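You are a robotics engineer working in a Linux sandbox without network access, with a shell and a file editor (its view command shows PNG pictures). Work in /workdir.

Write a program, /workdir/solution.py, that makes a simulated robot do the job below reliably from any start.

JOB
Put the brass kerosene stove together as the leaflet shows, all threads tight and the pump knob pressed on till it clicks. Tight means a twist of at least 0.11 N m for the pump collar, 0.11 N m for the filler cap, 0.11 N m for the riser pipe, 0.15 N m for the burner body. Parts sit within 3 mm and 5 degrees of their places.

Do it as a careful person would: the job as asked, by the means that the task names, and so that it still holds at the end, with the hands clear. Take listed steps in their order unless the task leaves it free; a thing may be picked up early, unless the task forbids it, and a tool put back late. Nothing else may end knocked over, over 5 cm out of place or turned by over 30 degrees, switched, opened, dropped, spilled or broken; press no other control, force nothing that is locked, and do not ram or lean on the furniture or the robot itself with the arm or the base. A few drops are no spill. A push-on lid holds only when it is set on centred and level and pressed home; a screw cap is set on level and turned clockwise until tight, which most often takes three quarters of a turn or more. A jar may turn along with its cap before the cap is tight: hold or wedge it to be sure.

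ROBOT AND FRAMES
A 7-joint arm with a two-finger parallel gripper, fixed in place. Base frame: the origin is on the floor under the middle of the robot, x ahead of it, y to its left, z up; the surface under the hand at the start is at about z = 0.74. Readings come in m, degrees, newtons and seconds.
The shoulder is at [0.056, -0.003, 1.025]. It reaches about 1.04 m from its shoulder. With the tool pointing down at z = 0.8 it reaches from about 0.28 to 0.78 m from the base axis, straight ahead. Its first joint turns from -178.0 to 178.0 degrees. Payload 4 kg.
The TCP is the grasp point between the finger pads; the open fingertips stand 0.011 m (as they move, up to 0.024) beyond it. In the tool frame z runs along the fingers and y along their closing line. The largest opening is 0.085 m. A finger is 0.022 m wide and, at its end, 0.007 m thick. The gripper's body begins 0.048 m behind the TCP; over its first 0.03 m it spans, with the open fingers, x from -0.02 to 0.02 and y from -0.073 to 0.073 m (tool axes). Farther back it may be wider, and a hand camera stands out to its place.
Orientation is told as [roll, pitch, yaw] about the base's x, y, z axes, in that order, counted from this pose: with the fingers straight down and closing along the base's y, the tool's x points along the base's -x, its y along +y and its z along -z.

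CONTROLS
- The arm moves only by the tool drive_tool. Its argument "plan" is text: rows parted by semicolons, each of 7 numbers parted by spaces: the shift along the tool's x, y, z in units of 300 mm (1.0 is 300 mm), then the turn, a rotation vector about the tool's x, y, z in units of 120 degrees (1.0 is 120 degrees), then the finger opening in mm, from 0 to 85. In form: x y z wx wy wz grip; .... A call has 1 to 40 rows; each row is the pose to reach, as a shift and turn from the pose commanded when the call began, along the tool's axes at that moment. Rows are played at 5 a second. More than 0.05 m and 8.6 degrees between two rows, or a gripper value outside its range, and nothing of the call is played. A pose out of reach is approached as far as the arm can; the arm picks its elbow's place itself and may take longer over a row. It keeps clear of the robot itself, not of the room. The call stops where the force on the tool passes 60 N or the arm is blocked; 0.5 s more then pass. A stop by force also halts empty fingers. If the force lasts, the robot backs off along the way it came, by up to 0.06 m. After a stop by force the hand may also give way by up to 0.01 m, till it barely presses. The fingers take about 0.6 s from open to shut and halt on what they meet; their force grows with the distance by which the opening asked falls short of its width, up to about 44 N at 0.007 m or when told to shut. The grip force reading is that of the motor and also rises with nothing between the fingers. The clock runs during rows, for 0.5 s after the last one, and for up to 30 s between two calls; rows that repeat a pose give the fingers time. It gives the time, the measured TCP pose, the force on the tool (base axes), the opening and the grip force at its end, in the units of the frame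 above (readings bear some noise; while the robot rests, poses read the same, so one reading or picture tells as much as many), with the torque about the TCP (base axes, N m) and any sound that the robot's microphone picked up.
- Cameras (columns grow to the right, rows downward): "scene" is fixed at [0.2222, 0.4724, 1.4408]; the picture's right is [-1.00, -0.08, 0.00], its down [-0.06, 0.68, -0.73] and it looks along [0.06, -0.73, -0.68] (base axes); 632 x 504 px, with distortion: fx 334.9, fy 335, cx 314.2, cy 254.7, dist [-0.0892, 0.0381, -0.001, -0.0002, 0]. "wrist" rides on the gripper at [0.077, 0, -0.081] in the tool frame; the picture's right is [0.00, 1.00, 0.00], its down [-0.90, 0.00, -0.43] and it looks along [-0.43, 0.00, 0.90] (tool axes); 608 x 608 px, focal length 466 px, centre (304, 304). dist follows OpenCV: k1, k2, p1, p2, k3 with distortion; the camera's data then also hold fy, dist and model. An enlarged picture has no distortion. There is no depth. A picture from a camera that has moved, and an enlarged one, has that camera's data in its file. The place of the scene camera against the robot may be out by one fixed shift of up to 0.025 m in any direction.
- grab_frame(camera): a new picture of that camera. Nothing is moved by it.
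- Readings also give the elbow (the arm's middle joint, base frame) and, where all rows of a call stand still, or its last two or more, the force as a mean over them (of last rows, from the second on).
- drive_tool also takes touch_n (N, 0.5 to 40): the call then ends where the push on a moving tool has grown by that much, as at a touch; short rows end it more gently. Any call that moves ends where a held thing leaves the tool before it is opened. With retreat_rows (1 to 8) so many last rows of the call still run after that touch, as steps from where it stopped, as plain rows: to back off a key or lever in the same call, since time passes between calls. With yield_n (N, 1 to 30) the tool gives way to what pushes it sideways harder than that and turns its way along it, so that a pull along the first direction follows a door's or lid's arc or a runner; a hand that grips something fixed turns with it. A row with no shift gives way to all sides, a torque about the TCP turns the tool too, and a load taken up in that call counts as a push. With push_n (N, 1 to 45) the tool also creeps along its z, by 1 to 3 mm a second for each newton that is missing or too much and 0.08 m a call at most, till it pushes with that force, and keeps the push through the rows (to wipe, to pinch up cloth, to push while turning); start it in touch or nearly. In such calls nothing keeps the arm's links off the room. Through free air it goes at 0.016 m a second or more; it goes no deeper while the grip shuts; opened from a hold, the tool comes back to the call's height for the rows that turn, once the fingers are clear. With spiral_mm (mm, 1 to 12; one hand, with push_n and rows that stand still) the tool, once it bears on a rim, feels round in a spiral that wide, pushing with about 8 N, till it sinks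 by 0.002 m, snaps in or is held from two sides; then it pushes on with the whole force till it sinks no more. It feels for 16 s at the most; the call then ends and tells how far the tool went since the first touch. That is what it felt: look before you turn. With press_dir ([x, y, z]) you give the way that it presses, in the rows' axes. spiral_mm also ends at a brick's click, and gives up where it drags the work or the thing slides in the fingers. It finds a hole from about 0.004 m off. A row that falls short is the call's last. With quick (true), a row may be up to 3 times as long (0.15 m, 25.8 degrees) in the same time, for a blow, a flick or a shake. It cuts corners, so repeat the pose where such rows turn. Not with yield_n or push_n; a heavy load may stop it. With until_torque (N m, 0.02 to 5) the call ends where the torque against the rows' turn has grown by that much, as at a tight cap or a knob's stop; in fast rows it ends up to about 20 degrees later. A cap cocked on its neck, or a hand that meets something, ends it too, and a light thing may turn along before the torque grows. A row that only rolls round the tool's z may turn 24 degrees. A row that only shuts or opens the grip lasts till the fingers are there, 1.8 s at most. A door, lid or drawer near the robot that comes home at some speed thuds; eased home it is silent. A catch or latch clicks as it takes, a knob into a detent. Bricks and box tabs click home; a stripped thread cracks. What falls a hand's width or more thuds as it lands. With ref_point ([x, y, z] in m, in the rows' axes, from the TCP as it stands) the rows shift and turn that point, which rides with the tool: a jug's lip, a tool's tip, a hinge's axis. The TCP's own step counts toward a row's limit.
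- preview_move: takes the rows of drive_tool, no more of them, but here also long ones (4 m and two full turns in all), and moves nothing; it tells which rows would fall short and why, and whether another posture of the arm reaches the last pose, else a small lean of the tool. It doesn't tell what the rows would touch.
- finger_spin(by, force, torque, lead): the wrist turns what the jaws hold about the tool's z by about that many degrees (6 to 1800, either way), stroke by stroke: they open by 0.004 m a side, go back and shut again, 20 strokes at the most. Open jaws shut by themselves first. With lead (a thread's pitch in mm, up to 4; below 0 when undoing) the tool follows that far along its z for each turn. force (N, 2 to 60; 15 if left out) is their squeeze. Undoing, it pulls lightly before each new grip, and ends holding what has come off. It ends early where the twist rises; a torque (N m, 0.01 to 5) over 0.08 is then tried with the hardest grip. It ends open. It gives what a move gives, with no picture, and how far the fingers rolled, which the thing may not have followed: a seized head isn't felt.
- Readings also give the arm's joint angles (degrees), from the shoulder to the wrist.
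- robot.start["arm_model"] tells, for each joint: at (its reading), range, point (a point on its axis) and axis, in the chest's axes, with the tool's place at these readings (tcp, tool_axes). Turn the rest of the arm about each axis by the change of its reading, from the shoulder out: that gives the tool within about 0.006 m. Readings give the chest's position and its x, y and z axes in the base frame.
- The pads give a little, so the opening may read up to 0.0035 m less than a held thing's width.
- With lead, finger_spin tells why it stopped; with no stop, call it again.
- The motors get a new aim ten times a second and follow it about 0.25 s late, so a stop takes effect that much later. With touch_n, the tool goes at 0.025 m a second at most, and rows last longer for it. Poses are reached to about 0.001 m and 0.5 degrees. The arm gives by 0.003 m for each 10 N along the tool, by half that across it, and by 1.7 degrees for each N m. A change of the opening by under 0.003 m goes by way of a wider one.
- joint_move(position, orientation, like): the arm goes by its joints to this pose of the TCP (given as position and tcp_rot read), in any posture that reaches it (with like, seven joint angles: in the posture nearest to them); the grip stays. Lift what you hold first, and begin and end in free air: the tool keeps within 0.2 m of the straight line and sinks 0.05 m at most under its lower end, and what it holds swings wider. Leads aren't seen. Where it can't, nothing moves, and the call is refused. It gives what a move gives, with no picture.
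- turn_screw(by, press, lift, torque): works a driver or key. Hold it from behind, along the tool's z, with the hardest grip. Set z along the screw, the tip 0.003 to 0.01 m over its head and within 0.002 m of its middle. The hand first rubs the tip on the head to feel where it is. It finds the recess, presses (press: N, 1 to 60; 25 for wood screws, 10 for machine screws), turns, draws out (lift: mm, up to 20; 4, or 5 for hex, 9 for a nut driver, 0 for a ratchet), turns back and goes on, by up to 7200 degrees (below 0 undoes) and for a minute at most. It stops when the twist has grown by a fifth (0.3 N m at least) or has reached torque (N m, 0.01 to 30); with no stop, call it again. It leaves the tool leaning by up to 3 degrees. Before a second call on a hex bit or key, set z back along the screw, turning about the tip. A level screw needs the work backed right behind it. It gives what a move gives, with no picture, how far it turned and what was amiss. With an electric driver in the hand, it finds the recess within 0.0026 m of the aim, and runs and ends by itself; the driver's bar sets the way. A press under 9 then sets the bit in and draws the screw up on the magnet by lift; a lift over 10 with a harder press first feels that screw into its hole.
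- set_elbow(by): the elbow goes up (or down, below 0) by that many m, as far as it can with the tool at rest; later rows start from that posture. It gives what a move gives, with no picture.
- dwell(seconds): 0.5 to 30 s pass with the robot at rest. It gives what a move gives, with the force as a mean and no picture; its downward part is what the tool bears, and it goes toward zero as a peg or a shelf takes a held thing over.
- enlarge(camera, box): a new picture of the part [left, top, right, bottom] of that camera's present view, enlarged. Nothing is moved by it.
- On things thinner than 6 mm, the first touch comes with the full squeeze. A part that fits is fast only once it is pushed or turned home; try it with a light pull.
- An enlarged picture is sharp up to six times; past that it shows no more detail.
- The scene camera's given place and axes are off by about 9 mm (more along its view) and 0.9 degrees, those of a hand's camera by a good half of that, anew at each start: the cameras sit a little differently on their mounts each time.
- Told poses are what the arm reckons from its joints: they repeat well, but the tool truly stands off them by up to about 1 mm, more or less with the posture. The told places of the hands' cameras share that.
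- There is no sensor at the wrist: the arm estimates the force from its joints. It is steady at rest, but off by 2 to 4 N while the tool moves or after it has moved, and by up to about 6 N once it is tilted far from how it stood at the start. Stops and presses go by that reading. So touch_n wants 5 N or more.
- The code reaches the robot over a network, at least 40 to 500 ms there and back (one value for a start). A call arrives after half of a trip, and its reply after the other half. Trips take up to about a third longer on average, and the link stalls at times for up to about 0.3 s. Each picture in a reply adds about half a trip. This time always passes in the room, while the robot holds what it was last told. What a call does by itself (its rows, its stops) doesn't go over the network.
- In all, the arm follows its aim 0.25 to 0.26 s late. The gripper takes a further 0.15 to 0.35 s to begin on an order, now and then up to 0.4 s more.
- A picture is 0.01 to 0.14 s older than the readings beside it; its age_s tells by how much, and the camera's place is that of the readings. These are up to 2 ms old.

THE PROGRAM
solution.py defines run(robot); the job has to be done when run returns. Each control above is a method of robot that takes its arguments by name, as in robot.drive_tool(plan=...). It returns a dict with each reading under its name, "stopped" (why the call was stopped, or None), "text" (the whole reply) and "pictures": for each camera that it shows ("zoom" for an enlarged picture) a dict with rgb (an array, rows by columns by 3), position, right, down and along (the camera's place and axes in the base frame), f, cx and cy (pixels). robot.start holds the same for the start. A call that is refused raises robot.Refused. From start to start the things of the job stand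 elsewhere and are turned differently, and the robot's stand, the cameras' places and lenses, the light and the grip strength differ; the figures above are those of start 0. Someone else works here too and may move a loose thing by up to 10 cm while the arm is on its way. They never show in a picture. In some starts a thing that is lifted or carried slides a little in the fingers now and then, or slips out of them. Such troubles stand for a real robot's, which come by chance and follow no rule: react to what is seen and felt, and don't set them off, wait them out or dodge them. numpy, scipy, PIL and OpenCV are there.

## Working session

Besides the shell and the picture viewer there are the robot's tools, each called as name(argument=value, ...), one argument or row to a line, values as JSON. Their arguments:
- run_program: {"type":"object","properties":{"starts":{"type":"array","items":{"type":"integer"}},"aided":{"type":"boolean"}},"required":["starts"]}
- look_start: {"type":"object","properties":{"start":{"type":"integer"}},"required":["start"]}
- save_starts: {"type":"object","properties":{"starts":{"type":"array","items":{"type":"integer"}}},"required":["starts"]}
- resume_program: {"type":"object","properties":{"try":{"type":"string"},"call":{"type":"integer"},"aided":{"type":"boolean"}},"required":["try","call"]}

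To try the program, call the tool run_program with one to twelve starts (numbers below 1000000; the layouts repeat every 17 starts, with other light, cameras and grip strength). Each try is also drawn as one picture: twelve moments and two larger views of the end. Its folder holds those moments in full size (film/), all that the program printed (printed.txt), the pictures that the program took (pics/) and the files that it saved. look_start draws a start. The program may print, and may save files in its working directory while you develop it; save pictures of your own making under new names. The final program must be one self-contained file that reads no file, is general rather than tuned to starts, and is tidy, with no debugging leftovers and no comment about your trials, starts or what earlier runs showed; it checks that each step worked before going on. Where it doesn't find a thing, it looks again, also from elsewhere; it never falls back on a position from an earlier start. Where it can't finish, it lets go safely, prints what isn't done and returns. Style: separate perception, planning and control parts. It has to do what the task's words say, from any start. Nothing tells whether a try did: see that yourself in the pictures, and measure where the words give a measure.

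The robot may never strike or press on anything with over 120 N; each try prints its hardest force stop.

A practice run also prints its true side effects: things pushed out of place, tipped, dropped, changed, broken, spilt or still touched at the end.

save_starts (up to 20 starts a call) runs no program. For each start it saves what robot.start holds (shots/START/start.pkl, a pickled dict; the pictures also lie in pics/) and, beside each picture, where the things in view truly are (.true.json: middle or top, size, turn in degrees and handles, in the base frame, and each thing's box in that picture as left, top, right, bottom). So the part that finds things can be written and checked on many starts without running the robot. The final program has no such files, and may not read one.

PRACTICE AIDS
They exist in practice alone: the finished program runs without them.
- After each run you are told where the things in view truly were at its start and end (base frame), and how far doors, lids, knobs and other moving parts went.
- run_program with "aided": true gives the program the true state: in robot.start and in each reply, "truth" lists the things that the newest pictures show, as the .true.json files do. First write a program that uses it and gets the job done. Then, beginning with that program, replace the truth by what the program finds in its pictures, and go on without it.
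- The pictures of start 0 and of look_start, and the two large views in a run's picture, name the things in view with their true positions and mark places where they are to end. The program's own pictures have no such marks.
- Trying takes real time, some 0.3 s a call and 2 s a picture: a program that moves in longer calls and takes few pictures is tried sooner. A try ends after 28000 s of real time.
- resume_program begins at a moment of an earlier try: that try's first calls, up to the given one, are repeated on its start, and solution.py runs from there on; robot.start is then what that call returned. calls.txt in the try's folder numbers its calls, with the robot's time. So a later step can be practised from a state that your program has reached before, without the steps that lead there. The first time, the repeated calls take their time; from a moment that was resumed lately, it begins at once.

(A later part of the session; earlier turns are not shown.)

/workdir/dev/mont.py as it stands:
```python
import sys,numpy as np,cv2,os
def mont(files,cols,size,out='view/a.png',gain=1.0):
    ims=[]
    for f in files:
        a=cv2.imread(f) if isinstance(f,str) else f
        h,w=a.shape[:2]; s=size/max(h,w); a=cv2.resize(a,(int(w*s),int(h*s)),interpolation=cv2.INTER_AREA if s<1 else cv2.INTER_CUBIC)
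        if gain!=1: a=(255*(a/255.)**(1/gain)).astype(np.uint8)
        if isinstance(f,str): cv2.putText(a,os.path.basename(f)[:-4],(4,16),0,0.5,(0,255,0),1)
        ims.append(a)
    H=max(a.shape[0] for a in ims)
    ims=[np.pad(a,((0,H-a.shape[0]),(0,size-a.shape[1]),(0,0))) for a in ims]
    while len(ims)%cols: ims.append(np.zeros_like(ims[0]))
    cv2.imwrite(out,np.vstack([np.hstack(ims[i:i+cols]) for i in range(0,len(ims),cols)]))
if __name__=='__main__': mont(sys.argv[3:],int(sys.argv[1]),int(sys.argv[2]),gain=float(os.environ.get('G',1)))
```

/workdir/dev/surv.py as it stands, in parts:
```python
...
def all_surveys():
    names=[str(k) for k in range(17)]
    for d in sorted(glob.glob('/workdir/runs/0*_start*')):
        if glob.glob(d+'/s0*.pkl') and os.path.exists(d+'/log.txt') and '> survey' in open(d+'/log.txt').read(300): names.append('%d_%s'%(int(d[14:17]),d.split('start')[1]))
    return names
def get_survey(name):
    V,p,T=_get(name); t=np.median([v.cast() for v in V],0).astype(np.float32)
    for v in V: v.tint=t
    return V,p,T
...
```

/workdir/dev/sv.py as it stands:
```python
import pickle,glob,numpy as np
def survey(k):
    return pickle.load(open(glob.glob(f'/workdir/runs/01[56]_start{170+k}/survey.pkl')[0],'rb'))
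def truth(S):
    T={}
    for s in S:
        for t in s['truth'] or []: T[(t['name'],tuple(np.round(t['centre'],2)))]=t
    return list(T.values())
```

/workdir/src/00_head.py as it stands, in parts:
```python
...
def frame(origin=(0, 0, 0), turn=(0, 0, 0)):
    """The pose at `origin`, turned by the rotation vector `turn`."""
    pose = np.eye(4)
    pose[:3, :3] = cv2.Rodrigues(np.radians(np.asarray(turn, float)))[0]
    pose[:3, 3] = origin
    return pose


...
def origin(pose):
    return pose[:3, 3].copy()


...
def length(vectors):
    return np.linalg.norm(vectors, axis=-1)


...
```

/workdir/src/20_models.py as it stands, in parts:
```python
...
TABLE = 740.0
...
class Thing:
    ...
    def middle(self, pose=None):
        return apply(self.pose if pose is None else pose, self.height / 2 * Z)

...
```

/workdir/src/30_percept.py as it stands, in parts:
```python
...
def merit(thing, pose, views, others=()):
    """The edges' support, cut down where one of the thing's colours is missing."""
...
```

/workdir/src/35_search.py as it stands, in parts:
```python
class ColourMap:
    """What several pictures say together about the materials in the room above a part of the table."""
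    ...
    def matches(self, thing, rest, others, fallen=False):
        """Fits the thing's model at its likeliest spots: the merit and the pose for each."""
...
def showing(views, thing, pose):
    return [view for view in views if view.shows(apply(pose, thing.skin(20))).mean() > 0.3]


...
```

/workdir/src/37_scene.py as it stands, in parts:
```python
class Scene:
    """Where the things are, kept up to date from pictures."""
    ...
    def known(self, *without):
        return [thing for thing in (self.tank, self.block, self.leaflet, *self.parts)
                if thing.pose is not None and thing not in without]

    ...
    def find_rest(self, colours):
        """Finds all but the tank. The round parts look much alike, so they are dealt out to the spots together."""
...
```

```bash
cd /workdir && cat src/37_scene.py src/40_plan.py
```

```text
class Scene:
    """Where the things are, kept up to date from pictures."""
    CERTAIN, FOUND, MADE_OUT, GLIMPSED = 0.62, 0.45, 0.35, 0.28

    def __init__(self):
        self.tank, self.block, self.leaflet, self.parts = make_tank(), make_peg_block(), make_leaflet(), make_parts()
        self.rod = next(part for part in self.parts if part.name == "pump rod")
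        self.pegged = {part for part in self.parts if part.peg}
        self.mounted = []
        self.places = []

    def known(self, *without):
        return [thing for thing in (self.tank, self.block, self.leaflet, *self.parts)
                if thing.pose is not None and thing not in without]

    def exposed(self):
        """The parts that sit loosely on the stove, with no later one over them."""
        def covered(part):
            later = [other for other in self.parts[self.parts.index(part) + 1:] if other.pose is not None]
            return any(length((other.middle() - part.middle())[:2]) < 25 for other in later)

        return [part for part in self.mounted if not (part.fastened or covered(part))]

    def riders(self, thing):
        return {self.tank: self.mounted, self.block: self.pegged}.get(thing, [])

    def obstacles(self, *without):
        return np.concatenate([thing.points(8 if thing.period else 4) for thing in self.known(*without)])

    def seat(self, part):
        return self.tank.pose @ frame(part.seat)

    def put(self, thing, pose):
        """Notes a thing's pose; what stands on it goes along."""
        for part in self.riders(thing):
            part.pose = pose @ (frame(part.peg) if thing is self.block else inverse(thing.pose) @ part.pose)
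        thing.pose = pose

    def find_tank(self, views):
        """Finds the tank in the survey's pictures, and with it the camera's mount; tells whether it did."""
        for guess in ColourMap(views, (450, 50), 650).spots(self.tank, frame(TABLE * Z), [0], 3):
            near = [view for view in views if view.shows(apply(guess, self.tank.skin(20))).mean() > 0.5]
            sightings = [sight_tank(self.tank, guess, view, range(0, 360, 3)) for view in near]
            if sightings:
                guess = at_height(max(sightings, key=lambda sighting: sighting[0])[1], TABLE)
                if self.calibrate(guess, near):
                    return True
        return False

    def calibrate(self, guess, views):
        sightings = [(view, *sight_tank(self.tank, guess, view, [0])) for view in views]
        good = [(view, pose) for view, score, pose in sightings if score > 0.55]
        if good:
            self.put(self.tank, calibrate(self.tank, good))
        return len(good)

    def find(self, thing, colours):
        """Looks for the thing, standing on the table, all over the colour map; tells whether it was found."""
        matches = colours.matches(thing, frame(TABLE * Z), self.known(thing, *self.riders(thing)))
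        score, pose = max(matches, key=lambda match: match[0], default=(0, None))
        if score < self.FOUND:
            return False
        if thing is self.block:
            pose = max(turns(pose, (0, 180)), key=lambda block: sum(
                support(part, block @ frame(part.peg), colours.views, grain=1.5)[0] for part in self.pegged))
        self.put(thing, pose)
        self.places.append(origin(pose))
        return True

    def find_rest(self, colours):
        """Finds all but the tank. The round parts look much alike, so they are dealt out to the spots together."""
        alike = [part for part in self.parts if not (part.peg or part.period)]
        for thing in (self.leaflet, self.block, *(part for part in self.parts if part.period)):
            self.find(thing, colours)
        spots, best = [], {}
        for row, part in enumerate(alike):
            for score, pose in colours.matches(part, frame(TABLE * Z), self.known(*alike)):
                spots.append(origin(pose))
                pair = row, np.argmax(length(spots - origin(pose)) < 20)
                best[pair] = max(best.get(pair, (0, None)), (score, pose), key=lambda match: match[0])
        scores = np.zeros((len(alike), len(spots)))
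        for pair, (score, _) in best.items():
            scores[pair] = score
        for pair in zip(*linear_sum_assignment(scores, maximize=True)):
            if scores[pair] > self.MADE_OUT:
                self.put(alike[pair[0]], best[pair][1])
                self.places.append(spots[pair[1]])

    def perches(self):
        """Spots on top of the stove and the peg block."""
        stove = np.concatenate([thing.points() for thing in (self.tank, *self.mounted)]) - origin(self.tank.pose)
        spots = [polar(45, angle, 67) for angle in range(0, 360, 60)] + [stove[length(stove[:, :2]) < 20, 2].max() * Z]
        pegs = [] if self.block.pose is None else apply(self.block.pose, spread((-112, 0, 48), (112, 0, 48), 45))
        return [*apply(self.tank.pose, spots), *pegs]

    def suspects(self, part, colours):
        """Poses in which the part may have come to rest after a fall, the likeliest first."""
        others = self.known(part)
        rests = part.rests() + (propped(part) if part.large else [])
        matches = [match for rest in rests for match in colours.matches(part, rest, others, fallen=True)]
        if part.extent < 50:
            matches += [match for perch in self.perches() for match in perched(part, perch, colours.views, others)]
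        matches = [(score * plausibility(part, pose, colours.views, others), pose) for score, pose in matches]
        poses, surfaces = [], self.obstacles(part)
        for score, pose in sorted(matches, key=lambda match: -match[0]):
            apart = all(length(part.middle(pose) - part.middle(other)) > 15 for other in poses)
            if score > 0.2 and apart and not coincides(part, pose, surfaces):
                poses.append(pose)
        return poses

    def make_out(self, part, guess, views):
        """How the part lies, going by close views of about that pose: the merit and the pose."""
        others = self.known(part)
        pose = fit_freely(part, guess, views, others)
        if len(showing(views, part, pose)) < 2 or coincides(part, pose, self.obstacles(part)):
            return 0, pose
        score = max(merit(part, pose, views, others), support(part, pose, views, others)[0] - 0.15)
        return score * plausibility(part, pose, views, others), pose

    def track(self, thing, views):
        """Corrects the place of a thing that is at rest; tells whether it is still about there."""
        others, turnable = self.known(thing), has_heading(thing, thing.pose)
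        pose = best_shift(thing, turns(thing.pose, (0, -1.5, 1.5) if turnable else [0]), views, 6, 0.7, others)
        pose = polish(thing, pose, views, others, 1.0)
        there = merit(thing, pose, views, others) > (self.FOUND if thing is self.block else self.MADE_OUT)
        if there:
            self.put(thing, pose)
        return there

    def track_held(self, part, view):
        """Corrects the pose of the part between the fingers; tells whether it was made out."""
        pose = fit_in_hand(part, view, range(-2, 11), [0])
        if support(part, pose, [view]) < self.CERTAIN:
            far = fit_in_hand(part, view, range(-10, 29, 2), range(-24, 25, 3))
            if support(part, far, [view]) > support(part, pose, [view]) + 0.02 + doubt(far, part.pose):
                pose = far
        there = support(part, pose, [view])[0] > self.GLIMPSED
        if there:
            part.pose = pose
        return there

    def track_seated(self, part, views):
        """Tells whether the part is seen on its seat rather than above it, and notes how it stands there."""
        others = self.known(part)
        rises = np.arange(0, 17, 4) * (3 if part.slim else 1)
        poses = [fit_within_play(part, shifted(self.seat(part), rise * Z), views, others) for rise in rises]
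        scores = [support(part, pose, views, others)[0] for pose in poses]
        there = scores[0] > max(self.MADE_OUT, max(scores) - 0.06)
        if there:
            part.pose = poses[0]
        return there
# ---------------------------------------------------------------------------- planning

SHOULDER = np.array([60.0, 0.0, 1025.0])
UPPER_ARM, FOREARM, HAND = 421, 314, 310
LENS, GAZE = np.array([77.0, 0.0, -81.0]), np.array([-0.43, 0.0, 0.9])
SURVEY_HEIGHT = 1150


def outward(point):
    return bearing(point - SHOULDER)


def posture(tool):
    """The joint angles that give the tool that pose with the elbow up."""
    def corner(a, b, opposite):
        return math.degrees(math.acos(np.clip((a * a + b * b - opposite ** 2) / (2 * a * b), -1, 1)))

    wrist = apply(tool, -HAND * Z) - SHOULDER
    lift = angle_between(wrist, Z) - corner(UPPER_ARM, length(wrist), FOREARM)
    elbow = 180 - corner(UPPER_ARM, FOREARM, length(wrist))
    rest = inverse(frame(turn=bearing(wrist) * Z) @ frame(turn=(lift + elbow) * Y)) @ tool @ frame(turn=180 * Z)
    twist, bend, roll = Rotation.from_matrix(rest[:3, :3]).as_euler("ZYZ", degrees=True)
    return np.array([bearing(wrist), lift, 0, elbow, -twist, bend, -roll])


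def tool_at(joints):
    pose = frame(SHOULDER)
    for twist, bend, link in zip(joints[0:6:2] * (1, -1, -1), joints[1:6:2], (UPPER_ARM, FOREARM, HAND)):
        pose = pose @ frame(turn=twist * Z) @ frame(turn=bend * Y) @ frame(link * Z)
    return pose @ frame(turn=(180 - joints[6]) * Z)


def within_reach(tool, spare=1.0):
    """Whether the arm can take that pose, with that share of the usual margin to its joints' ends."""
    _, _, _, elbow, twist, bend, roll = np.abs(posture(tool))
    return (3 + 15 * spare < elbow < 145 - 5 * spare and twist < 165 - 45 * spare
            and 12 * spare < bend < 117 - 5 * spare and roll < 175 - 25 * spare)


def relaxed(tool):
    """The pose with the fingertips swung outward as far as it takes to spare a stretched arm or a bent wrist."""
    for _ in range(10):
        joints = posture(tool)
        if joints[3] > 15 and joints[5] < 112:
            break
        tool = turned(tool, origin(tool), polar(4, outward(origin(tool)) - 90))
    return tool


def clearance(tool, opening, obstacles, enough):
    """The least gap between the hand and the obstacle points, up to what is enough."""
    local = (obstacles - origin(tool)) @ tool[:3, :3]
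    local = local[(local[:, 2] < fingertip(opening) + enough) & (np.abs(local[:, 1]) < 75 + enough)
                  & (np.abs(local[:, 0] - 22) < 75 + enough)]
    return min(block.distance(local).min(initial=enough) for block in hand_blocks(opening))


def survey_poses(aside):
    """Poses high above the table, all turned about the shoulder by the angle `aside`."""
    rounds = ((380, 25, np.arange(-60, 93, 38)), (580, 35, np.arange(85, -56, -28)))
    return [at_height(hand_pose(SHOULDER + polar(radius, angle), angle, lean), SURVEY_HEIGHT)
            for radius, lean, angles in rounds for angle in angles + aside]


def viewpoints(target, distance, rolls, obstacles):
    """For about each roll of the hand, if there is one: a free tool pose at which the camera looks at the target."""
    for roll in rolls:
        for share, lean in itertools.product((1, 0.6, 0.3), (0, 10, -10, 20, -20, 30, 40, 50)):
            tool = hand_pose(target, outward(target) + share * roll, lean) @ frame(-LENS - distance * GAZE)
            if within_reach(shifted(tool, 20 * Z)) and clearance(tool, 85, obstacles, 30) >= 30:
                yield tool
                break


def hold(part, heading, lean, grip):
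    """The tool's pose in the part's frame when it grips there, with that heading and that lean to the part's axis."""
    sine, cosine = math.sin(math.radians(lean)), math.cos(math.radians(lean))
    aside = 8 * sine if cosine > 0.3 else 0
    depth = part.depth + 5 * (part.slim and abs(lean) > 20)
    beyond = (depth - (11 - abs(aside)) * abs(sine)) / cosine if cosine > 0.3 else 5
    return hand_pose(grip, heading, lean) @ frame((aside, 0, min(beyond, depth) - fingertip(part.width)))


def hold_by_ends(part, roll, lean):
    """The tool's pose in the part's frame when the fingers close along its axis."""
    beside = frame(part.height / 2 * Z, lean * Z) @ frame(turn=90 * X) @ frame(turn=roll * Z)
    return beside @ frame((7 - fingertip(part.height)) * Z)


def grasps(part, lean):
    """The ways to hold the part with that lean. In the pads' corners, a long part swings unless held by its middle."""
    if part.period or abs(lean) < 28:
        return [hold(part, heading, lean, part.grip) for heading in ((0, 180) if part.period else (0,))]
    if part.height > 100:
        shares = (0.58, 0.7, 0.42) + (0.87, 0.25, 0.07) * (abs(abs(lean) - 90) < 20)
        return [hold(part, 0, lean, share * part.height * Z) for share in shares]
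    ways = [hold(part, 0, lean, part.grip - lower * Z) for lower in ((0, 8, 21) if part.slim else (0, 4))]
    if part.height < 70 and part.radius < 20 and 60 < lean < 120:
        ways += [hold_by_ends(part, roll, lean) for roll in (0, 180)]
    return ways


def span(part, grasp):
    """How far apart the fingers are in that grasp."""
    return part.height if abs(grasp[2, 1]) > 0.7 else part.width


def stances(part, pose):
    """The poses that look like that one and have the part's y axis about level, for the fingers to close along it."""
    if tilt_of(pose) < 4:
        pose = upright(pose, part.grip)
    elif not part.period:
        pose = frame(origin(pose), bearing(pose[:3, 2]) * Z) @ frame(turn=tilt_of(pose) * Y)
    alike = [pose @ frame(turn=angle * Z) for angle in range(0, 360, part.period or 10)]
    return [pose for pose in alike if abs(pose[2, 1]) < 0.36]


def resting_places(part, place):
    """Lists of poses in which the part can be let go on the table there, those that end more upright first."""
    rests = [rest for rest in part.rests() if has_heading(part, rest) or not part.peg]
    if not part.period:
        rests += [part.grounded(frame(turn=tilt * Y)) for tilt in (60, 90)]
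    for rest in sorted(rests, key=lambda pose: tilt_of(pose) > 135):
        headings = range(0, part.period or 360, 20) if has_heading(part, rest) else [0]
        yield turns(shifted(rest, (place - part.middle(rest)) * (1, 1, 0)), headings, part.height / 2 * Z)


def lowest(tool, blocks):
    return min(apply(tool, block.corners)[:, 2].min() for block in blocks)


def off_the_ground(part, pose, grasp, openings):
    """The grasp, drawn back as far as keeps the fingertips off whatever the part rests on at that pose."""
    tool, ground = pose @ grasp, apply(pose, part.skin(20))[:, 2].min()
    limit = ground + 2.4 if ground > TABLE + 10 else TABLE + 1
    below = limit - min(lowest(tool, finger_blocks(opening)) for opening in openings)
    up = unit(Z - tool[2, 1] * tool[:3, 1])
    return inverse(pose) @ shifted(tool, max(below, 0) * up / max(up[2], 0.5))


def safe_height(tool, opening, part, grasp, obstacles, berth=50):
    """The least height of the tool at which the hand, and the part if it holds one, pass over all within `berth`."""
    level = shifted(tool, -origin(tool))
    offsets = apply(level, np.concatenate([block.corners for block in hand_blocks(opening)]))
    if part:
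        offsets = np.concatenate([offsets, apply(level @ inverse(grasp), part.skin(20)) - part.sag * Z])
    away = length(obstacles[:, :2] - tool[:2, 3]).astype(int)
    tops = np.full(2000, TABLE + 30)
    np.maximum.at(tops, away.clip(0, 1999), obstacles[:, 2])
    return (np.maximum.accumulate(tops)[(length(offsets[:, :2]) + berth).astype(int)] - offsets[:, 2]).max() + 20


def bite(part, grasp):
    """Over what length the pads touch the part; their very ends count for less."""
    x, _, z = apply(inverse(grasp), part.waist()).T
    inside = fingertip(span(part, grasp)) - z
    return ramp(inside, -0.5, 2)[(np.abs(x) < 11) & (inside < 30)].sum()


def comfort(part, pose, grasp, opening):
    """How well a grasp of the part at that pose suits the fingers and the arm, from 0 to 1."""
    tool, firm = pose @ grasp, ramp(bite(part, grasp), 2, min(9, len(part.waist())))
    lean = 180 - tilt_of(tool)
    if lean > 68 or not firm or not within_reach(tool) or lowest(tool, hand_blocks(opening)[4:]) < TABLE + 8:
        return 0
    slack = ramp(opening - span(part, grasp), -2, 14)
    return firm * slack * (1 - abs(posture(tool)[6]) / 400) * (1 - lean / 75) * (1 - abs(tool[2, 1]))


def room(part, pose, grasp, opening, obstacles):
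    """How freely the hand gets there from above, from 0 to 1."""
    tool = pose @ grasp
    gap = min(clearance(shifted(tool, rise * Z), opening, obstacles, 8) for rise in (0, 25))
    above = max(safe_height(tool, opening, part, grasp, obstacles) - part.sag, tool[2, 3] + part.entry + 35)
    return ramp(gap, 1, 8) * within_reach(at_height(tool, above))


def easiest(part, choices, obstacles, to_beat=0):
    """The best of the (pose, grasp, opening) choices, with its ease in front; None if none is better than that."""
    best = None
    for ease, choice in sorted(((comfort(part, *choice), choice) for choice in choices), key=lambda rated: -rated[0]):
        if ease > to_beat and (ease := ease * room(part, *choice, obstacles)) > to_beat:
            to_beat, best = ease, (ease, *choice)
    return best


def choices_for(part, poses, grasp, slacks=(12,)):
    width = span(part, grasp)
    return [(stance, off_the_ground(part, stance, grasp, (width, width + slack)), min(width + slack, 85))
            for pose in poses for stance in stances(part, pose) for slack in slacks]


@dataclass
class Transfer:
    source: np.ndarray       # the part's pose where it is taken
    target: np.ndarray       # and where it is set down
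    grasp: np.ndarray        # the tool's pose in the part's frame
    opening: float           # of the fingers before they shut
    ease: float


def plan_transfer(part, start, targets, obstacles):
    """The easiest way to bring the part from that pose to one of the target poses, or None."""
    best, plan = 0, None
    for lean in sorted(range(-176, 177, 8), key=lambda angle: abs(angle - 1)):
        if best > max(0.15, 0.7 * (1 - abs(lean) / 90)):
            break
        for grasp in grasps(part, lean):
            taking = easiest(part, choices_for(part, [start], grasp, (22, 12, 7)), obstacles, best)
            setting = taking and easiest(part, choices_for(part, targets, taking[2]), obstacles, best)
            if not setting:
                continue
            (_, source, _, opening), (_, target, grasp, _) = taking, setting
            take, put = source @ grasp, target @ grasp
            way = route(take, put, posture(take)[6], opening, part, grasp, obstacles)
            if all(within_reach(tool, spare=0.3) for tool in way):
                best = min(taking[0], setting[0])
                plan = Transfer(source, target, grasp, opening, best)
    return plan


def choose_transfer(part, scene):
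    """To its seat if that can be done in one go; else to a free place on the table, where it will lie better."""
    obstacles, seat = scene.obstacles(part), scene.seat(part)
    if plan := plan_transfer(part, part.pose, [seat], obstacles):
        return plan
    for rests in resting_places(part, free_place(scene, part)):
        onward = [getattr(plan_transfer(part, rest, [seat], obstacles), "ease", 0) for rest in rests]
        handy = [rest for rest, ease in zip(rests, onward) if ease >= 0.6 * max(onward)]
        if plan := plan_transfer(part, part.pose, handy, obstacles):
            return plan
    return None


def plan_nudge(part, scene):
    """How the shut fingers can push a part that they can't grip into the open: their pose and way, or None."""
    obstacles, middle = scene.obstacles(part), part.middle()
    surfaces, inland = KDTree(obstacles), unit(free_place(scene, part) - middle)
    best, nudge = 0, None
    for angle, heading in itertools.product(range(0, 360, 5), range(0, 360, 15)):
        way = polar(1, angle)
        gaps = surfaces.query(middle + np.outer((0, 15, 30, 45), way))[0]
        behind = ((middle - part.points(3)) @ way).max() + 16
        tool = hand_pose(middle - behind * way + (fingertip(0) - 2) * Z, heading)
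        if gaps.min() > gaps[0] - 3 and within_reach(tool):
            gap = min(clearance(shifted(tool, far * way), 0, obstacles, 6) for far in (0, 25, 50))
            worth = ramp(gap, 0, 6) * ramp(gaps[-1] - gaps[0], 0, 40) * (2 + way @ inland)
            if worth > best:
                best, nudge = worth, (tool, 50 * way)
    return nudge


def free_place(scene, part):
    """A roomy spot within easy reach, well between places where things have stood on the table."""
    def worth(spot):
        return min(length((obstacles - spot)[:, :2]).min(), 130) - abs(length((spot - SHOULDER)[:2]) - 480) / 4

    obstacles = scene.obstacles(part)[::5]
    return max((sum(places) / 3 for places in itertools.combinations_with_replacement(scene.places, 3)), key=worth)


def route(start, goal, wrist_angle, opening, part, grasp, obstacles):
    """Tool poses from start to goal: up, straight across over the things on the way, and down."""
    ends = start, goal
    rolls = [wrap(heading_of(end) - outward(origin(end))) for end in ends]
    rolls[0] = wrist_angle + wrap(rolls[0] - wrist_angle)
    leans = [frame(turn=-heading_of(end) * Z) @ shifted(end, -origin(end)) for end in ends]
    nearest = min(260, *(length((origin(end) - SHOULDER)[:2]) for end in ends))
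    count = math.ceil(max(length(origin(goal) - origin(start)) / 20, abs(rolls[1] - rolls[0]) / 20, 1))
    poses = []
    for share in np.linspace(0, 1, count + 1):
        place = origin(blend(start, goal, share))
        place += polar(max(0, nearest - length((place - SHOULDER)[:2])), outward(place))
        heading = outward(place) + rolls[0] + share * (rolls[1] - rolls[0])
        poses.append(frame(place, heading * Z) @ blend(*leans, share))
    for _ in range(2):
        heights = np.array([max(pose[2, 3], safe_height(pose, opening, part, grasp, obstacles)) for pose in poses])
        heights = np.minimum(np.maximum.accumulate(heights), np.maximum.accumulate(heights[::-1])[::-1])
        poses = [relaxed(at_height(pose, height)) for pose, height in zip(poses, heights)]
    return [*poses, goal]
```

```bash
cd /workdir && cat src/50_control.py src/60_job.py; cat dev/surv.py; cat dev/mk.py
```

```text
# ---------------------------------------------------------------------------- control

class Trouble(Exception):
    """A step didn't go as planned."""


def paced(poses, step):
    """Poses along the path that lie at most `step` mm and 8 degrees apart."""
    ways = [inverse(a) @ b for a, b in itertools.pairwise(poses)]
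    marks = np.cumsum([0] + [max(length(origin(way)) / step, length(turn_of(way)) / 8, 1e-6) for way in ways])
    places = np.interp(np.linspace(0, marks[-1], math.ceil(marks[-1]) + 1)[1:-1], marks, range(len(poses)))
    return [blend(poses[int(at)], poses[int(at) + 1], at % 1) for at in places] + [poses[-1]]


class Arm:
    """The robot's controls and readings, in mm and in the base frame."""
    LEVEL = np.diag([-1.0, 1.0, -1.0])

    def __init__(self, robot):
        self.robot, self.opening, self.clicked = robot, 85, False
        self.mount, self.tint = np.eye(4), np.zeros(3, np.float32)
        self.note(robot.start)
        self.first_view = View(robot.start["pictures"]["wrist"], self.mount, self.tint, self.pose, self.width)

    def note(self, reply):
        self.pose = frame(1000 * np.array(reply["position"]))
        self.pose[:3, :3] = Rotation.from_euler("xyz", reply["tcp_rot"], degrees=True).as_matrix() @ self.LEVEL
        self.joints, self.width = np.array(reply["joint angles"], float), 1000 * reply["grip_width"]

    def call(self, control, **arguments):
        try:
            reply = getattr(self.robot, control)(**arguments)
        except self.robot.Refused as refusal:
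            raise Trouble(f"the robot refused {control}: {refusal}") from refusal
        if "position" in reply:
            self.note(reply)
        self.clicked |= bool(re.search("^heard.*(snap|click)", reply["text"], re.MULTILINE))
        return reply

    def look(self, at=None):
        """A picture of the wrist camera, enlarged round the points `at` if they are given."""
        if at is None:
            picture = self.call("grab_frame", camera="wrist")["pictures"]["wrist"]
        else:
            pixels = self.first_view.project(apply(self.first_view.tool @ inverse(self.pose), at))
            side = len(self.first_view.rgb)
            half = int(np.clip(np.ptp(pixels, axis=0).max() / 2 + 30, 70, side / 2))
            middle = ((pixels.min(0) + pixels.max(0)) / 2).clip(half, side - half).astype(int)
            box = np.concatenate([middle - half, middle + half]).tolist()
            picture = self.call("enlarge", camera="wrist", box=box)["pictures"]["zoom"]
        return View(picture, self.mount, self.tint, self.pose, self.width)

    def drive(self, poses, **options):
        """Plays the poses as rows, until they end or a call is stopped; returns the last reply."""
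        while True:
            ways = itertools.takewhile(lambda way: length(turn_of(way)) < 165, inverse(self.pose) @ poses[:40])
            rows = [(*origin(way) / 300, *turn_of(way) / 120, self.opening) for way in ways]
            reply = self.call("drive_tool", plan=";".join(" ".join(f"{x:.6f}" for x in row) for row in rows), **options)
            poses = poses[len(rows):]
            if "left the tool" in (reply["stopped"] or ""):
                raise Trouble("it slipped from the fingers")
            if reply["stopped"] or not poses:
                return reply
            poses[:1] = paced([self.pose, poses[0]], 25)

    def follow(self, *poses, step=40):
        goal = poses[-1]
        reply = self.drive(paced([self.pose, *poses], step) + [goal])
        if not reply["stopped"] and 3 < length(origin(self.pose) - origin(goal)) < 20:
            reply = self.drive(paced([self.pose, goal], step) + [goal])
        if reply["stopped"] or length(origin(self.pose) - origin(goal)) > 6:
            raise Trouble(f"the hand didn't get there: {reply['stopped'] or 'out of reach'}")

    def rise(self, by):
        self.drive(paced([self.pose, shifted(self.pose, by * Z)], 15))

    def settle(self, pose, point=(0, 0, 0)):
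        """Takes out what that point of the tool's frame stands aside from its place at the pose."""
        for allowed in np.arange(0.5, 1.05, 0.1):
            miss = (apply(pose, point) - apply(self.pose, point)) * (1, 1, 0)
            if length(miss) > allowed:
                self.follow(shifted(self.pose, 0.5 * miss))

    def feel(self, *poses, step=1.5, force=7):
        """Goes slowly along the poses until something is touched; tells whether it was."""
        touched = bool(self.drive(paced([self.pose, *poses], step), touch_n=force)["stopped"])
        if not touched and length(origin(self.pose) - origin(poses[-1])) > 15:
            raise Trouble("the hand didn't get there: out of reach")
        return touched

    def spiral(self):
        """Feels round for the hole while pressing lightly down."""
        self.drive([self.pose] * 5, push_n=10, spiral_mm=3, press_dir=(-self.pose[2, :3]).tolist())

    def spin(self, by, torque):
        """Screws until the twist rises or the turn is made: how far the fingers rolled, and whether it rose."""
        rolled = 0
        for _ in range(4):
            reply = self.call("finger_spin", by=math.copysign(min(abs(by) - rolled, 1800), by), force=20,
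                              torque=torque, lead=math.copysign(PITCH, by))
            rolled += abs(reply.get("fingers rolled", 0))
            if reply["stopped"] or rolled > abs(by) - 10:
                break
        return rolled, "torque asked" in (reply["stopped"] or "")

    def grip(self, opening):
        self.opening = min(opening, 85)
        self.drive([self.pose])

    def swing(self, pose):
        """Goes by the joints, high in free air, to the pose with the elbow up."""
        start, end = self.joints, posture(pose)
        for joints in np.linspace(start, end, math.ceil(np.abs(end - start)[:6].max() / 45) + 1)[1:]:
            tool = tool_at(joints)
            angles = Rotation.from_matrix(tool[:3, :3] @ self.LEVEL).as_euler("xyz", degrees=True)
            reply = self.call("joint_move", position=(origin(tool) / 1000).tolist(), orientation=angles.tolist(),
                              like=joints.tolist())
            if reply["stopped"]:
                raise Trouble(f"the arm was stopped: {reply['stopped']}")

    def raise_elbow(self):
        if abs(self.joints[2]) > 35:
            self.call("set_elbow", by=0.2)

    def untwist(self):
        """Passing over the shoulder, the upper arm can turn right round; this is undone high in free air."""
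        if abs(self.joints[2]) > 90:
            self.rise(SURVEY_HEIGHT - self.pose[2, 3])
            self.swing(relaxed(self.pose))


# ---------------------------------------------------------------------------- the job

class Job:
    def __init__(self, robot):
        self.arm, self.scene = Arm(robot), Scene()
        self.held, self.in_hand = None, np.eye(4)    # the part between the fingers, and its pose in the tool's frame
        self.last_rest = None                        # where the part at hand was last known to be at rest
        self.reviewed = False                        # whether the stove has been looked over for the part at hand
        self.survey_turns = itertools.cycle((0, -12, 8))

    # Getting about and looking.

    def travel(self, goal):
        arm, part = self.arm, self.held
        arm.raise_elbow()
        arm.untwist()
        way = route(arm.pose, goal, arm.joints[6], max(arm.width, arm.opening), part, inverse(self.in_hand),
                    self.scene.obstacles(part))
        if part:
            arm.follow(*way[:-1], step=25)
            if arm.feel(goal, step=8, force=15):
                raise Trouble(f"the {part.name} met something on its way down")
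        else:
            arm.follow(*way)
        arm.raise_elbow()

    def survey(self):
        """Pictures of the whole table from high above, from other places than the time before."""
        arm, poses, views = self.arm, survey_poses(next(self.survey_turns)), []
        arm.opening = 85
        if self.scene.known():
            self.travel(min(poses, key=lambda pose: length(origin(pose) - origin(arm.pose))))
        else:
            arm.rise(SURVEY_HEIGHT - arm.pose[2, 3])
        for pose in poses:
            with contextlib.suppress(Trouble):
                arm.swing(pose)
                views.append(arm.look())
        return views

    def look_round(self, target, distance, rolls, at=None):
        views = []
        for pose in viewpoints(target, distance, rolls, self.scene.obstacles(self.held)):
            self.travel(pose)
            if not self.held and self.arm.opening < 85:
                self.arm.grip(85)
            views.append(self.arm.look(at))
        return views

    def get_ready(self):
        """Finds the tank, calibrates the camera on it, and finds everything else."""
        arm, scene, tank = self.arm, self.scene, self.scene.tank
        views = []
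        for _ in range(3):
            views += self.survey()
            arm.tint[:] = np.median([view.cast() for view in (arm.first_view, *views)], axis=0)
            if scene.find_tank(views):
                colours = ColourMap(views, tank.middle(), 560)
                if all([scene.find(scene.leaflet, colours), scene.find(scene.block, colours)]):
                    break
        if tank.pose is None:
            raise Trouble("the tank isn't to be seen")
        close = [*self.look_round(tank.middle(), 350, (-120, 0, 120)),
                 *self.look_round(tank.middle(), 240, (120, 0, -120))]
        if scene.calibrate(tank.pose, close) < 3:
            raise Trouble("the tank isn't made out from close by")
        scene.find_rest(ColourMap(views, tank.middle(), 560))

    def colour_maps(self, thing):
        """Ever wider looks for a thing: round its last place, round the tank, and all over the table."""
        tank = self.scene.tank
        places = [(*other.middle()[:2], TABLE) for other in (thing, tank) if other.pose is not None]
        for place, rolls in zip(np.array(places), ((-120, 0, 120), (140, 50, -50, -140))):
            if views := self.look_round(place, 400, rolls):
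                yield ColourMap(views, place, 300)
        if not self.held:
            yield ColourMap(self.survey(), tank.middle(), 600)

    def look_closely(self, part, guess):
        part.pose = guess
        bounds = part.middle() + (part.extent + 10) * SIX_WAYS
        views = self.look_round(part.middle(), 260, (-80, 0, 80), bounds)
        return self.scene.make_out(part, guess, views) if views else (0, guess)

    def search_part(self, part, guesses):
        """Looks closely at one likely place after another, until the part is clearly seen; tells whether it is."""
        scene, best = self.scene, (self.scene.MADE_OUT, part.pose)
        suspects = (pose for colours in self.colour_maps(part) for pose in scene.suspects(part, colours)[:3])
        for guess in itertools.chain(guesses, suspects):
            best = max(best, self.look_closely(part, guess), key=lambda match: match[0])
            if best[0] > scene.FOUND:
                break
        score, part.pose = best
        return score > scene.MADE_OUT

    def search(self, thing, guesses=()):
        """Finds a thing anew. The tank and the peg block may have been moved; a part may also have fallen."""
        if thing in self.scene.parts:
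            found = self.search_part(thing, guesses)
        else:
            found = any(self.scene.find(thing, colours) for colours in self.colour_maps(thing))
        if not found:
            raise Trouble(f"the {thing.name} isn't to be seen")

    # Taking a part.

    def approach(self, part):
        """Brings the open hand over the part and makes sure that it is there; returns what is planned for it."""
        arm, scene = self.arm, self.scene
        thing = scene.block if part in scene.pegged else part
        for again in range(3):
            if again or part.pose is None:
                self.search(thing)
            self.last_rest, plan = part.pose, choose_transfer(part, scene)
            if not plan:
                self.nudge(part)
                raise Trouble(f"the hand can't get at the {part.name}")
            arm.opening = plan.opening
            self.travel(shifted(plan.source @ plan.grasp, 50 * Z))
            if scene.track(thing, [arm.look(), arm.look(part.points())]):
                plan.source = part.pose @ inverse(self.last_rest) @ plan.source
                return plan
        raise Trouble(f"the {part.name} isn't where it seemed to be")

    def nudge(self, part):
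        arm = self.arm
        if nudge := plan_nudge(part, self.scene):
            tool, way = nudge
            arm.opening = 0
            self.travel(shifted(tool, 50 * Z))
            if not arm.feel(tool, step=4, force=10):
                arm.feel(shifted(tool, way), step=3)
                part.pose = self.last_rest = shifted(part.pose, 0.9 * (origin(arm.pose) - origin(tool)))
            arm.rise(70)

    def grasp(self, part, plan):
        arm, take = self.arm, plan.source @ plan.grasp
        arm.follow(shifted(take, 35 * Z), step=15)
        if arm.feel(take, step=4, force=10):
            raise Trouble(f"the fingers met something on their way to the {part.name}")
        arm.settle(take)
        arm.grip(0)
        if abs(arm.width - span(part, plan.grasp) + 1) > max(3.2, 0.12 * part.width):
            raise Trouble(f"the fingers missed the {part.name}")
        centring = -(inverse(arm.pose) @ take)[1, 3] * Y
        self.held, self.in_hand = part, shifted(inverse(arm.pose) @ plan.source, centring)
        lift = 50 + part.sag * (part in self.scene.pegged)
        self.scene.pegged.discard(part)
        arm.follow(shifted(arm.pose, lift * Z), step=10)

    def fetch(self, part):
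        """Takes the part so that it can go on its seat; returns the tool's pose for that."""
        for _ in range(4):
            plan = self.approach(part)
            self.grasp(part, plan)
            if part.is_at(self.scene.seat(part), plan.target):
                return plan.target @ plan.grasp
            self.set_down(plan.target @ plan.grasp)
            self.search(part, [part.pose])
        raise Trouble(f"the {part.name} won't stand up")

    def set_down(self, tool):
        part = self.held
        self.travel(shifted(tool, 35 * Z))
        self.arm.feel(shifted(tool, -3 * Z))
        self.release()
        self.last_rest = part.pose
        self.arm.rise(45)

    def put_aside(self, part):
        """Sets the held part down on the table, as nearly at rest as the grasp allows."""
        place, grasp = free_place(self.scene, part), inverse(self.in_hand)
        for targets in resting_places(part, place):
            if best := easiest(part, choices_for(part, targets, grasp), self.scene.obstacles(part)):
                return self.set_down(best[1] @ best[2])
        return self.set_down(part.grounded(hand_pose(place, outward(place)) @ self.in_hand) @ grasp)

    def release(self):
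        part, self.held = self.held, None
        part.pose = self.arm.pose @ self.in_hand
        self.arm.grip(span(part, inverse(self.in_hand)) + 12)

    # Putting it on the stove.

    def tool_for(self, foot):
        """The tool pose, with about the present heading, that holds the part upright with its foot there."""
        pose = upright(self.arm.pose @ self.in_hand)
        if self.held.period:
            turn = turn_of(inverse(pose) @ self.scene.tank.pose)[2]
            pose = pose @ frame(turn=math.remainder(turn, self.held.period) * Z)
        return shifted(pose, foot - origin(pose)) @ inverse(self.in_hand)

    def aim(self, part, put):
        """Holds the part beside and above its seat and measures both. `put` is in the tank's frame."""
        arm, scene, tank = self.arm, self.scene, self.scene.tank
        tool, back = tank.pose @ put, 0 if part.period else max(part.radius, 15)
        self.travel(shifted(tool, polar(-back, heading_of(tool), part.entry + 35)))
        part.pose = arm.pose @ self.in_hand
        mouth = apply(scene.seat(part), circle(14, part.entry, 10)[0])
        wide, close = arm.look(), arm.look(np.concatenate([part.points(), mouth]))
        if not scene.track_held(part, close):
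            raise Trouble(f"the {part.name} isn't made out between the fingers")
        self.in_hand = inverse(close.tool) @ part.pose
        if not (showing([wide], tank, tank.pose) and scene.track(tank, [wide, close]) or self.reviewed):
            raise Trouble("the tank isn't made out")
        if part.on_rod:
            scene.track_seated(scene.rod, [close])

    def lower(self, part):
        """Feels the part down onto its seat; tells whether it got there."""
        arm, home = self.arm, origin(self.scene.seat(part))
        rod = self.scene.rod
        mouth = apply(rod.pose, rod.height * Z) if part.on_rod else home + part.entry * Z
        halts = [mouth + 4 * Z] + [home + 14 * Z] * (part.entry > 40 and not part.slim)
        arm.follow(at_height(self.tool_for(mouth), arm.pose[2, 3]), step=15)
        for halt, step in zip(halts, (4, 1.5)):
            tool = self.tool_for(halt)
            if arm.feel(at_height(arm.pose, tool[2, 3] + 12), tool, step=step):
                break
            arm.settle(tool, origin(self.in_hand))
        for again in range(3):
            if again:
                arm.spiral()
            if not arm.feel(shifted(arm.pose, -(self.gap(part) + 8) * Z)):
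                return False
            if self.gap(part) < (8 if part.slim else 2.8) or part.clicks and arm.clicked:
                return True
        return False

    def gap(self, part):
        """How far the held part still is above where it comes to rest."""
        return (self.arm.pose @ self.in_hand - self.scene.seat(part))[2, 3] - THREAD_DEPTH * bool(part.twist)

    def insert(self, part, tool):
        arm, put = self.arm, inverse(self.scene.tank.pose) @ tool
        arm.clicked = False
        for _ in range(3):
            self.aim(part, put)
            if self.lower(part):
                return
            rest = arm.pose
            if arm.feel(shifted(rest, (part.entry + 20 - self.gap(part)) * Z), step=3, force=9):
                arm.feel(rest)
                return
        raise Trouble(f"the {part.name} doesn't go onto its seat")

    def press_home(self, part):
        for force in (15, 25, 40):
            self.arm.feel(shifted(self.arm.pose, -15 * Z), force=force)
            if self.arm.clicked:
                return
        raise Trouble(f"the {part.name} didn't click")

    def tighten(self, part):
        """Screws the part down; a thread that binds early or never gets tight is undone again."""
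        arm = self.arm
        tool = frame(origin(self.scene.seat(part)) + THREAD_DEPTH * Z) @ hold(part, heading_of(arm.pose), 0, part.grip)
        arm.follow(tool, step=5)
        arm.settle(tool)
        rolled, tight = arm.spin(1800, part.twist)
        if not tight or rolled < 0.6 * 360 * THREAD_DEPTH / PITCH:
            arm.spin(-rolled - 120, 2 * part.twist)
            raise Trouble(f"the thread of the {part.name} didn't take")

    def inspect(self, part):
        arm, scene = self.arm, self.scene
        if not (scene.track_seated(part, [arm.look(part.points())])
                or scene.track_seated(part, self.look_round(part.middle(), 230, (-60, 60), part.points()))):
            raise Trouble(f"the {part.name} isn't seen on its seat")

    def put_on(self, part):
        """A thread is checked by its turns and its torque, the knob by its click, any other part by a look."""
        self.insert(part, self.fetch(part))
        if part.clicks:
            self.press_home(part)
        self.release()
        if part.twist:
            self.tighten(part)
        self.arm.rise(45)
        if part.fastened:
            part.pose = self.scene.seat(part)
        else:
            self.inspect(part)

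    # Getting over troubles.

    def recover(self, part):
        """Gets the hand empty and clear, and finds out where the part is now."""
        arm, scene = self.arm, self.scene
        if self.held and arm.width > 2:
            self.put_aside(part)
        else:
            if self.held:
                self.release()
            arm.grip(max(arm.opening, arm.width + 8))
            arm.rise(40)
        if part in scene.pegged:
            self.search(scene.block)
            scene.pegged.discard(part)
            self.last_rest = part.pose
        places = [] if self.last_rest is None else [self.last_rest, scene.seat(part)]
        self.search(part, [pose for pose in places if length((part.middle(pose) - part.middle())[:2]) < 25])
        if part.peg and part.is_at(scene.block.pose @ frame(part.peg), part.pose):
            scene.pegged.add(part)

    def review(self):
        """Looks whether the stove still stands there with its loose parts on, and puts back any that aren't."""
        scene, tank = self.scene, self.scene.tank
        for again in range(2):
            if again:
                self.search(tank)
            views = self.look_round(apply(tank.pose, 150 * Z), 280, (-70, 70))
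            if views and scene.track(tank, views):
                break
        for part in scene.exposed():
            if views and not scene.track_seated(part, views):
                scene.mounted.remove(part)
                self.install(part, astray=True)
        self.reviewed = True

    def install(self, part, astray=False):
        self.last_rest, self.reviewed = part.pose, False
        for _ in range(8):
            try:
                if astray:
                    self.recover(part)
                    self.review()
                if not astray or part.fastened or not part.is_at(self.scene.seat(part), part.pose):
                    self.put_on(part)
                self.scene.mounted.append(part)
                return
            except Trouble as trouble:
                print(f"Trouble with the {part.name}: {trouble}.")
                astray = True
        raise Trouble(f"the {part.name} couldn't be put on")

    def withdraw(self):
        """Lowers whatever is still held until it rests, lets go, and lifts the hand clear."""
        arm = self.arm
        if self.held:
            arm.feel(at_height(arm.pose, TABLE), step=4)
            self.release()
        arm.rise(max(TABLE + 330 - arm.pose[2, 3], 0))


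def run(robot):
    job = Job(robot)
    try:
        job.get_ready()
        for part in job.scene.parts:
            job.install(part)
    except Trouble as trouble:
        print(f"Stopped, since {trouble}.")
    finally:
        with contextlib.suppress(Trouble):
            job.withdraw()
        left = [part.name for part in job.scene.parts if part not in job.scene.mounted]
        print(f"Not put on: {', '.join(left)}." if left else "The stove is put together.")
# all saved surveys: name -> (views, tank pose, truth by name)
def all_surveys():
    names=[str(k) for k in range(17)]
    for d in sorted(glob.glob('/workdir/runs/0*_start*')):
        if glob.glob(d+'/s0*.pkl') and os.path.exists(d+'/log.txt') and '> survey' in open(d+'/log.txt').read(300): names.append('%d_%s'%(int(d[14:17]),d.split('start')[1]))
    return names
def get_survey(name):
    V,p,T=_get(name); t=np.median([v.cast() for v in V],0).astype(np.float32)
    for v in V: v.tint=t
    return V,p,T
def _get(name):
    if '_' not in name:
        k=int(name); S=survey(k); M,p=np.load(f'/workdir/dev/cal/{k}.npy')
        return [View(s["pic"],M,np.zeros(3,np.float32),s['tool'],s['w']*1000) for s in S],p,{t['name']:t for t in truth(S)}
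    d=rd(name); L=open(d+'/log.txt').read().split('\n')
    end=min(int(l.split()[0]) for l in L if '> look_round' in l)
    st=pickle.load(open(sorted(glob.glob(d+'/s0*.pkl'))[0],'rb'))
    V=[load(name,n,st['mount']) for n in range(end+1) if os.path.exists(f'{d}/v{n:04d}.pkl')]
    return V,st['poses'][0],{n:t[0] for n,t in V[-1].truth.items()}
"""mk.py [final] [state=runs/x/s0001.pkl] [only=a,b]"""
import sys,glob
A=dict(a.split('=') if '=' in a else (a,1) for a in sys.argv[1:])
s=''.join(open(f).read().rstrip('\n')+'\n\n\n' for f in sorted(glob.glob('/workdir/src/*.py'))).rstrip('\n')+'\n'
if 'final' not in A:
    s+=f"\nSTATE={open(A['state'],'rb').read().hex() if 'state' in A else ''!r}\nONLY={A['only'].split(',') if 'only' in A else []}\n"+open('/workdir/dev/hook.py').read()
    if 'extra' in A: s+=open(A['extra']).read()
compile(s,'s','exec'); open('/workdir/solution.py','w').write(s)
```

```bash
cd /workdir && export OMP_NUM_THREADS=1 && cat > dev/a7.py <<'E'
exec(open('/workdir/dev/t.py').read()); exec(open('/workdir/dev/surv.py').read())
for name in all_surveys()[int(sys.argv[1])::2]:
    try: V,p,TR=get_survey(name)
    except Exception as e: print(name,'skip',end='; '); continue
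    sc=Scene(); sc.tank.pose=p; sc.find_rest(ColourMap(V,origin(p),560)); out=''
    for t in sc.parts:
        if t.pose is None: out+=f' {t.name}:MISSING'; continue
        if t.name=='stove leg' or t.name not in TR: continue
        e=length((t.middle()-np.array(TR[t.name]['centre'])*1000)[:2])
        if e>(25 if t.period else 4): out+=f' {t.name}:e{e:.0f}'
    print(name,out,end='; ',flush=True)
E
(timeout 1500 python3 dev/a7.py 0 > /tmp/a70.txt 2>&1 &) ; (timeout 1500 python3 dev/a7.py 1 > /tmp/a71.txt 2>&1 &) ; sleep 560; cat /tmp/a70.txt; echo; cat /tmp/a71.txt; df -h /workdir | tail -1
```

```text
0 ; 2  pan ring:MISSING; 4 ; 6 ; 8  flame cap:e4; 10 ; 12 ; 14 ; 16 ; 17_6 ; 19_6 ; 24_2 ; 24_5 ; 24_8 ; 25_13 ; 25_4 ; 25_9 ; 27_20 ; 28_23 ; 28_28 ; 29_44 ; 29_48 ; 29_50 ; 31_49 ; 31_64 ; 32_75 ; 32_80 ; 34_202 ; 34_204 ; 34_206 ; 35_209 ; 35_211 ; 35_213 ; 36_215 ; 36_217 ; 36_224 ; 
1 ; 3 ; 5 ; 7 ; 9  filler cap:e9 riser pipe:e5 pump rod:e5 pump collar:e6 spirit cup:e7 burner thimble:e7 flame cap:e6 pump knob:e5; 11 ; 13 ; 15 ; 17_0 ; 19_0 ; 24_1 ; 24_4 ; 24_7 ; 25_0 ; 25_3 ; 25_5 ; 27_18  pump knob:MISSING; 28_21 ; 28_26 ; 29_40  pump knob:MISSING; 29_46 ; 29_49 ; 31_46 ; 31_53 ; 32_68 ; 32_76 ; 34_201 ; 34_203 ; 34_205 ; 35_208 ; 35_210 ; 35_212 ; 35_214 ; 36_216 ; 36_218 ; 36_230 ; /dev/vda        252G  9.0G   73G  12% /
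```

```bash
cd /workdir && export OMP_NUM_THREADS=1 && cat dev/t.py && cat > dev/a8.py <<'E'
exec(open('/workdir/dev/t.py').read()); exec(open('/workdir/dev/surv.py').read())
for name,pn in (('2','pan ring'),('27_18','pump knob'),('29_40','pump knob')):
    V,p,TR=get_survey(name)
    sc=Scene(); sc.tank.pose=p; cm=ColourMap(V,origin(p),560); sc.find_rest(cm)
    t=[x for x in sc.parts if x.name==pn][0]
    print(name,pn,np.round(np.array(TR[pn]['centre'])*1000),'tank',origin(p).round())
    for s,q in cm.matches(t,frame(TABLE*Z),sc.known(*[x for x in sc.parts if not x.peg])): print('  ',round(float(s),2),t.middle(q).round())
    c=np.array(TR[pn]['centre'])*1000
    q=frame((c[0],c[1],TABLE)); print('showing',len(showing(V,t,q)), 'merit at truth',merit(t,q,showing(V,t,q),sc.known(t)))
E
timeout 300 python3 dev/a8.py
```

```text
import glob,sys,json,pickle,time,os
sys.path.append('/workdir/dev')
exec(''.join(open(f).read() for f in sorted(glob.glob('/workdir/src/*.py'))))
from sv import survey,truth
from mont import mont
np.set_printoptions(precision=2,suppress=True,linewidth=170)
def old(run,n,mount,kind=None):
    f=glob.glob(f'/workdir/runs/{run}_start9/pics/{n:03d}_*.png')[0]
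    d=json.load(open(f.replace('.png','.json'))); d['rgb']=cv2.imread(f)[:,:,::-1].copy()
    s=[s for s in pickle.load(open(f'/workdir/runs/{run}_start9/shots.pkl','rb')) if np.allclose(s['pic']['position'],d['position'],atol=2e-4)]
    T=np.eye(4); w=85
    if s: T[:3,:3]=s[0]['R']; T[:3,3]=s[0]['p']*1000; w=s[0].get('w',.085)*1000
    return View(d,mount,T,w)
def draw(view,items,others=(),k=1,gamma=1.4,crop=False,spacing=5):
    im=(255*(view.rgb[:,:,::-1]/255.)**(1/gamma)).astype(np.uint8); im=cv2.resize(im,None,fx=k,fy=k,interpolation=cv2.INTER_CUBIC); U=[]
    for t,pose in items:
        p,_=visible_edges(t,pose,view,others,spacing)
        for u in (view.project(apply(pose,p))+.5)*k-.5:
            cv2.circle(im,tuple((u*16).round().astype(int)),14,(0,255,0),-1,cv2.LINE_AA,4); U.append(u)
    if crop and U:
        U=np.array(U); c=(U.min(0)+U.max(0))/2; h=int(np.ptp(U,axis=0).max()*0.6+8); im=cv2.getRectSubPix(im,(2*h,2*h),tuple(c.round()-.5))
    return im
def corners(t,obs,shapes=None,R=2.0,zs=True,others=()):
    """obs: [(view,pose)]; best (r,z) per crease"""
    for si,sh in enumerate(t.shapes):
        if not isinstance(sh,Lathe) or (shapes and si not in shapes): continue
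        out=[]
        for r,z in sh.creases:
            dr,dz=np.meshgrid(np.arange(-R,R+.01,.05),np.arange(-R*2,R*2+.01,.1) if zs else [0.]); dr=dr.ravel(); dz=dz.ravel(); sc=0; n=0
            for v,pose in obs:
                T=pose@sh.pose; p,tg=circle(r,z,r/10); w=apply(T,p); ok=v.shows(w)&~hidden_by(t.shapes,pose,w,origin(v.pose))
                if not ok.any(): continue
                p,tg=p[ok],tg[ok]; nn=edge_pixels(v,T,p,tg)[1]; o=np.cross(tg,Z)
                u=v.project(apply(T,p+o*dr[:,None,None]+Z*dz[:,None,None]))
                g=length(sample(v.smooth(1),u+nn*.7)-sample(v.smooth(1),u-nn*.7)); sc=sc+np.sqrt(g).sum(1); n+=len(p)
            if n: k=np.argmax(sc); out.append(f'({r:g},{z:g})->({r+dr[k]:.2f},{z+dz[k]:.1f}) {sc[k]/n:.2f}')
        print(t.name,si,' '.join(out))
def rd(run): return glob.glob(f'/workdir/runs/{run}')[0] if 'start' in run else glob.glob('/workdir/runs/%03d_start%s'%(int(run.split('_')[0]),run.split('_')[1]))[0]
def load(run,n,mount=None):
    d=pickle.load(open(f'{rd(run)}/v{n:04d}.pkl','rb')); v=View.__new__(View)
    v.rgb=cv2.imdecode(d['rgb'],1); v.n=n
    for k in ('focal','centre','told','tool','opening','mount','truth','state'): setattr(v,k,d[k])
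    if mount is not None: v.mount=mount
    v.tint=d.get('tint',np.zeros(3,np.float32))
    return v
def scene_of(v):
    sc=Scene(); s=v.state
    for t,p in zip([sc.tank,sc.block,sc.leaflet,*sc.parts],s['poses']): t.pose=p
    for t,p in zip(sc.parts[10:13],s['seats'][10:13]): t.seat=p
    sc.places=s.get('places',[]); sc.pegged={sc.parts[i] for i in s['pegged']}; sc.mounted=[sc.parts[i] for i in s['mounted']]
    return sc
def true_pose(v,t):
    k=t.skin(); c=apply(t.pose,(k.min(0)+k.max(0))/2*((1,1,1) if t.period else (0,0,1)))
    b=min(v.truth[{'tank':'stove tank'}.get(t.name,t.name)],key=lambda b:length(np.array(b['centre'])*1000-c))
    return shifted(t.pose,np.array(b['centre'])*1000-c)
def show(ims,cols=2,size=600):
    ims=[cv2.resize(i,(size,size),interpolation=cv2.INTER_AREA) for i in ims]; ims+=[ims[0]*0]*(-len(ims)%cols)
    cv2.imwrite('/workdir/view/a.png',np.vstack([np.hstack(ims[i:i+cols]) for i in range(0,len(ims),cols)]))
def near(r,n): return load(r,next(k for k in range(int(n),9999) if os.path.exists(f'{rd(r)}/v{k:04d}.pkl')))
2 pan ring [882.  23. 750.] tank [554. 141. 740.]
   0.4 [892.  28. 750.]
   0.03 [777.  53. 750.]
   0.02 [798.  83. 750.]
   0.01 [559. 428. 750.]
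showing 1 merit at truth 0.0467596314376675
27_18 pump knob [373. 101. 753.] tank [514. 193. 740.]
   0.26 [369. 240. 754.]
   0.37 [673.  40. 754.]
   0.28 [817. 129. 754.]
   0.09 [830.  80. 754.]
   0.07 [805. 100. 754.]
   0.12 [761. 278. 754.]
   0.25 [967. 158. 754.]
   0.05 [615. 239. 754.]
   0.06 [854. 159. 754.]
   0.02 [658. 193. 754.]
showing 1 merit at truth 0.5937358468991266
29_40 pump knob [365. 127. 753.] tank [333. 345. 740.]
   0.26 [ 78. 411. 754.]
   0.41 [434. 104. 754.]
   0.32 [726. 414. 754.]
   0.28 [701. 252. 754.]
   0.27 [851. 305. 754.]
   0.15 [353. 565. 754.]
   0.04 [661. 157. 754.]
   0.04 [710. 383. 754.]
   0.0 [670. 356. 754.]
   0.01 [655. 106. 754.]
showing 2 merit at truth 0.522917245068638
```

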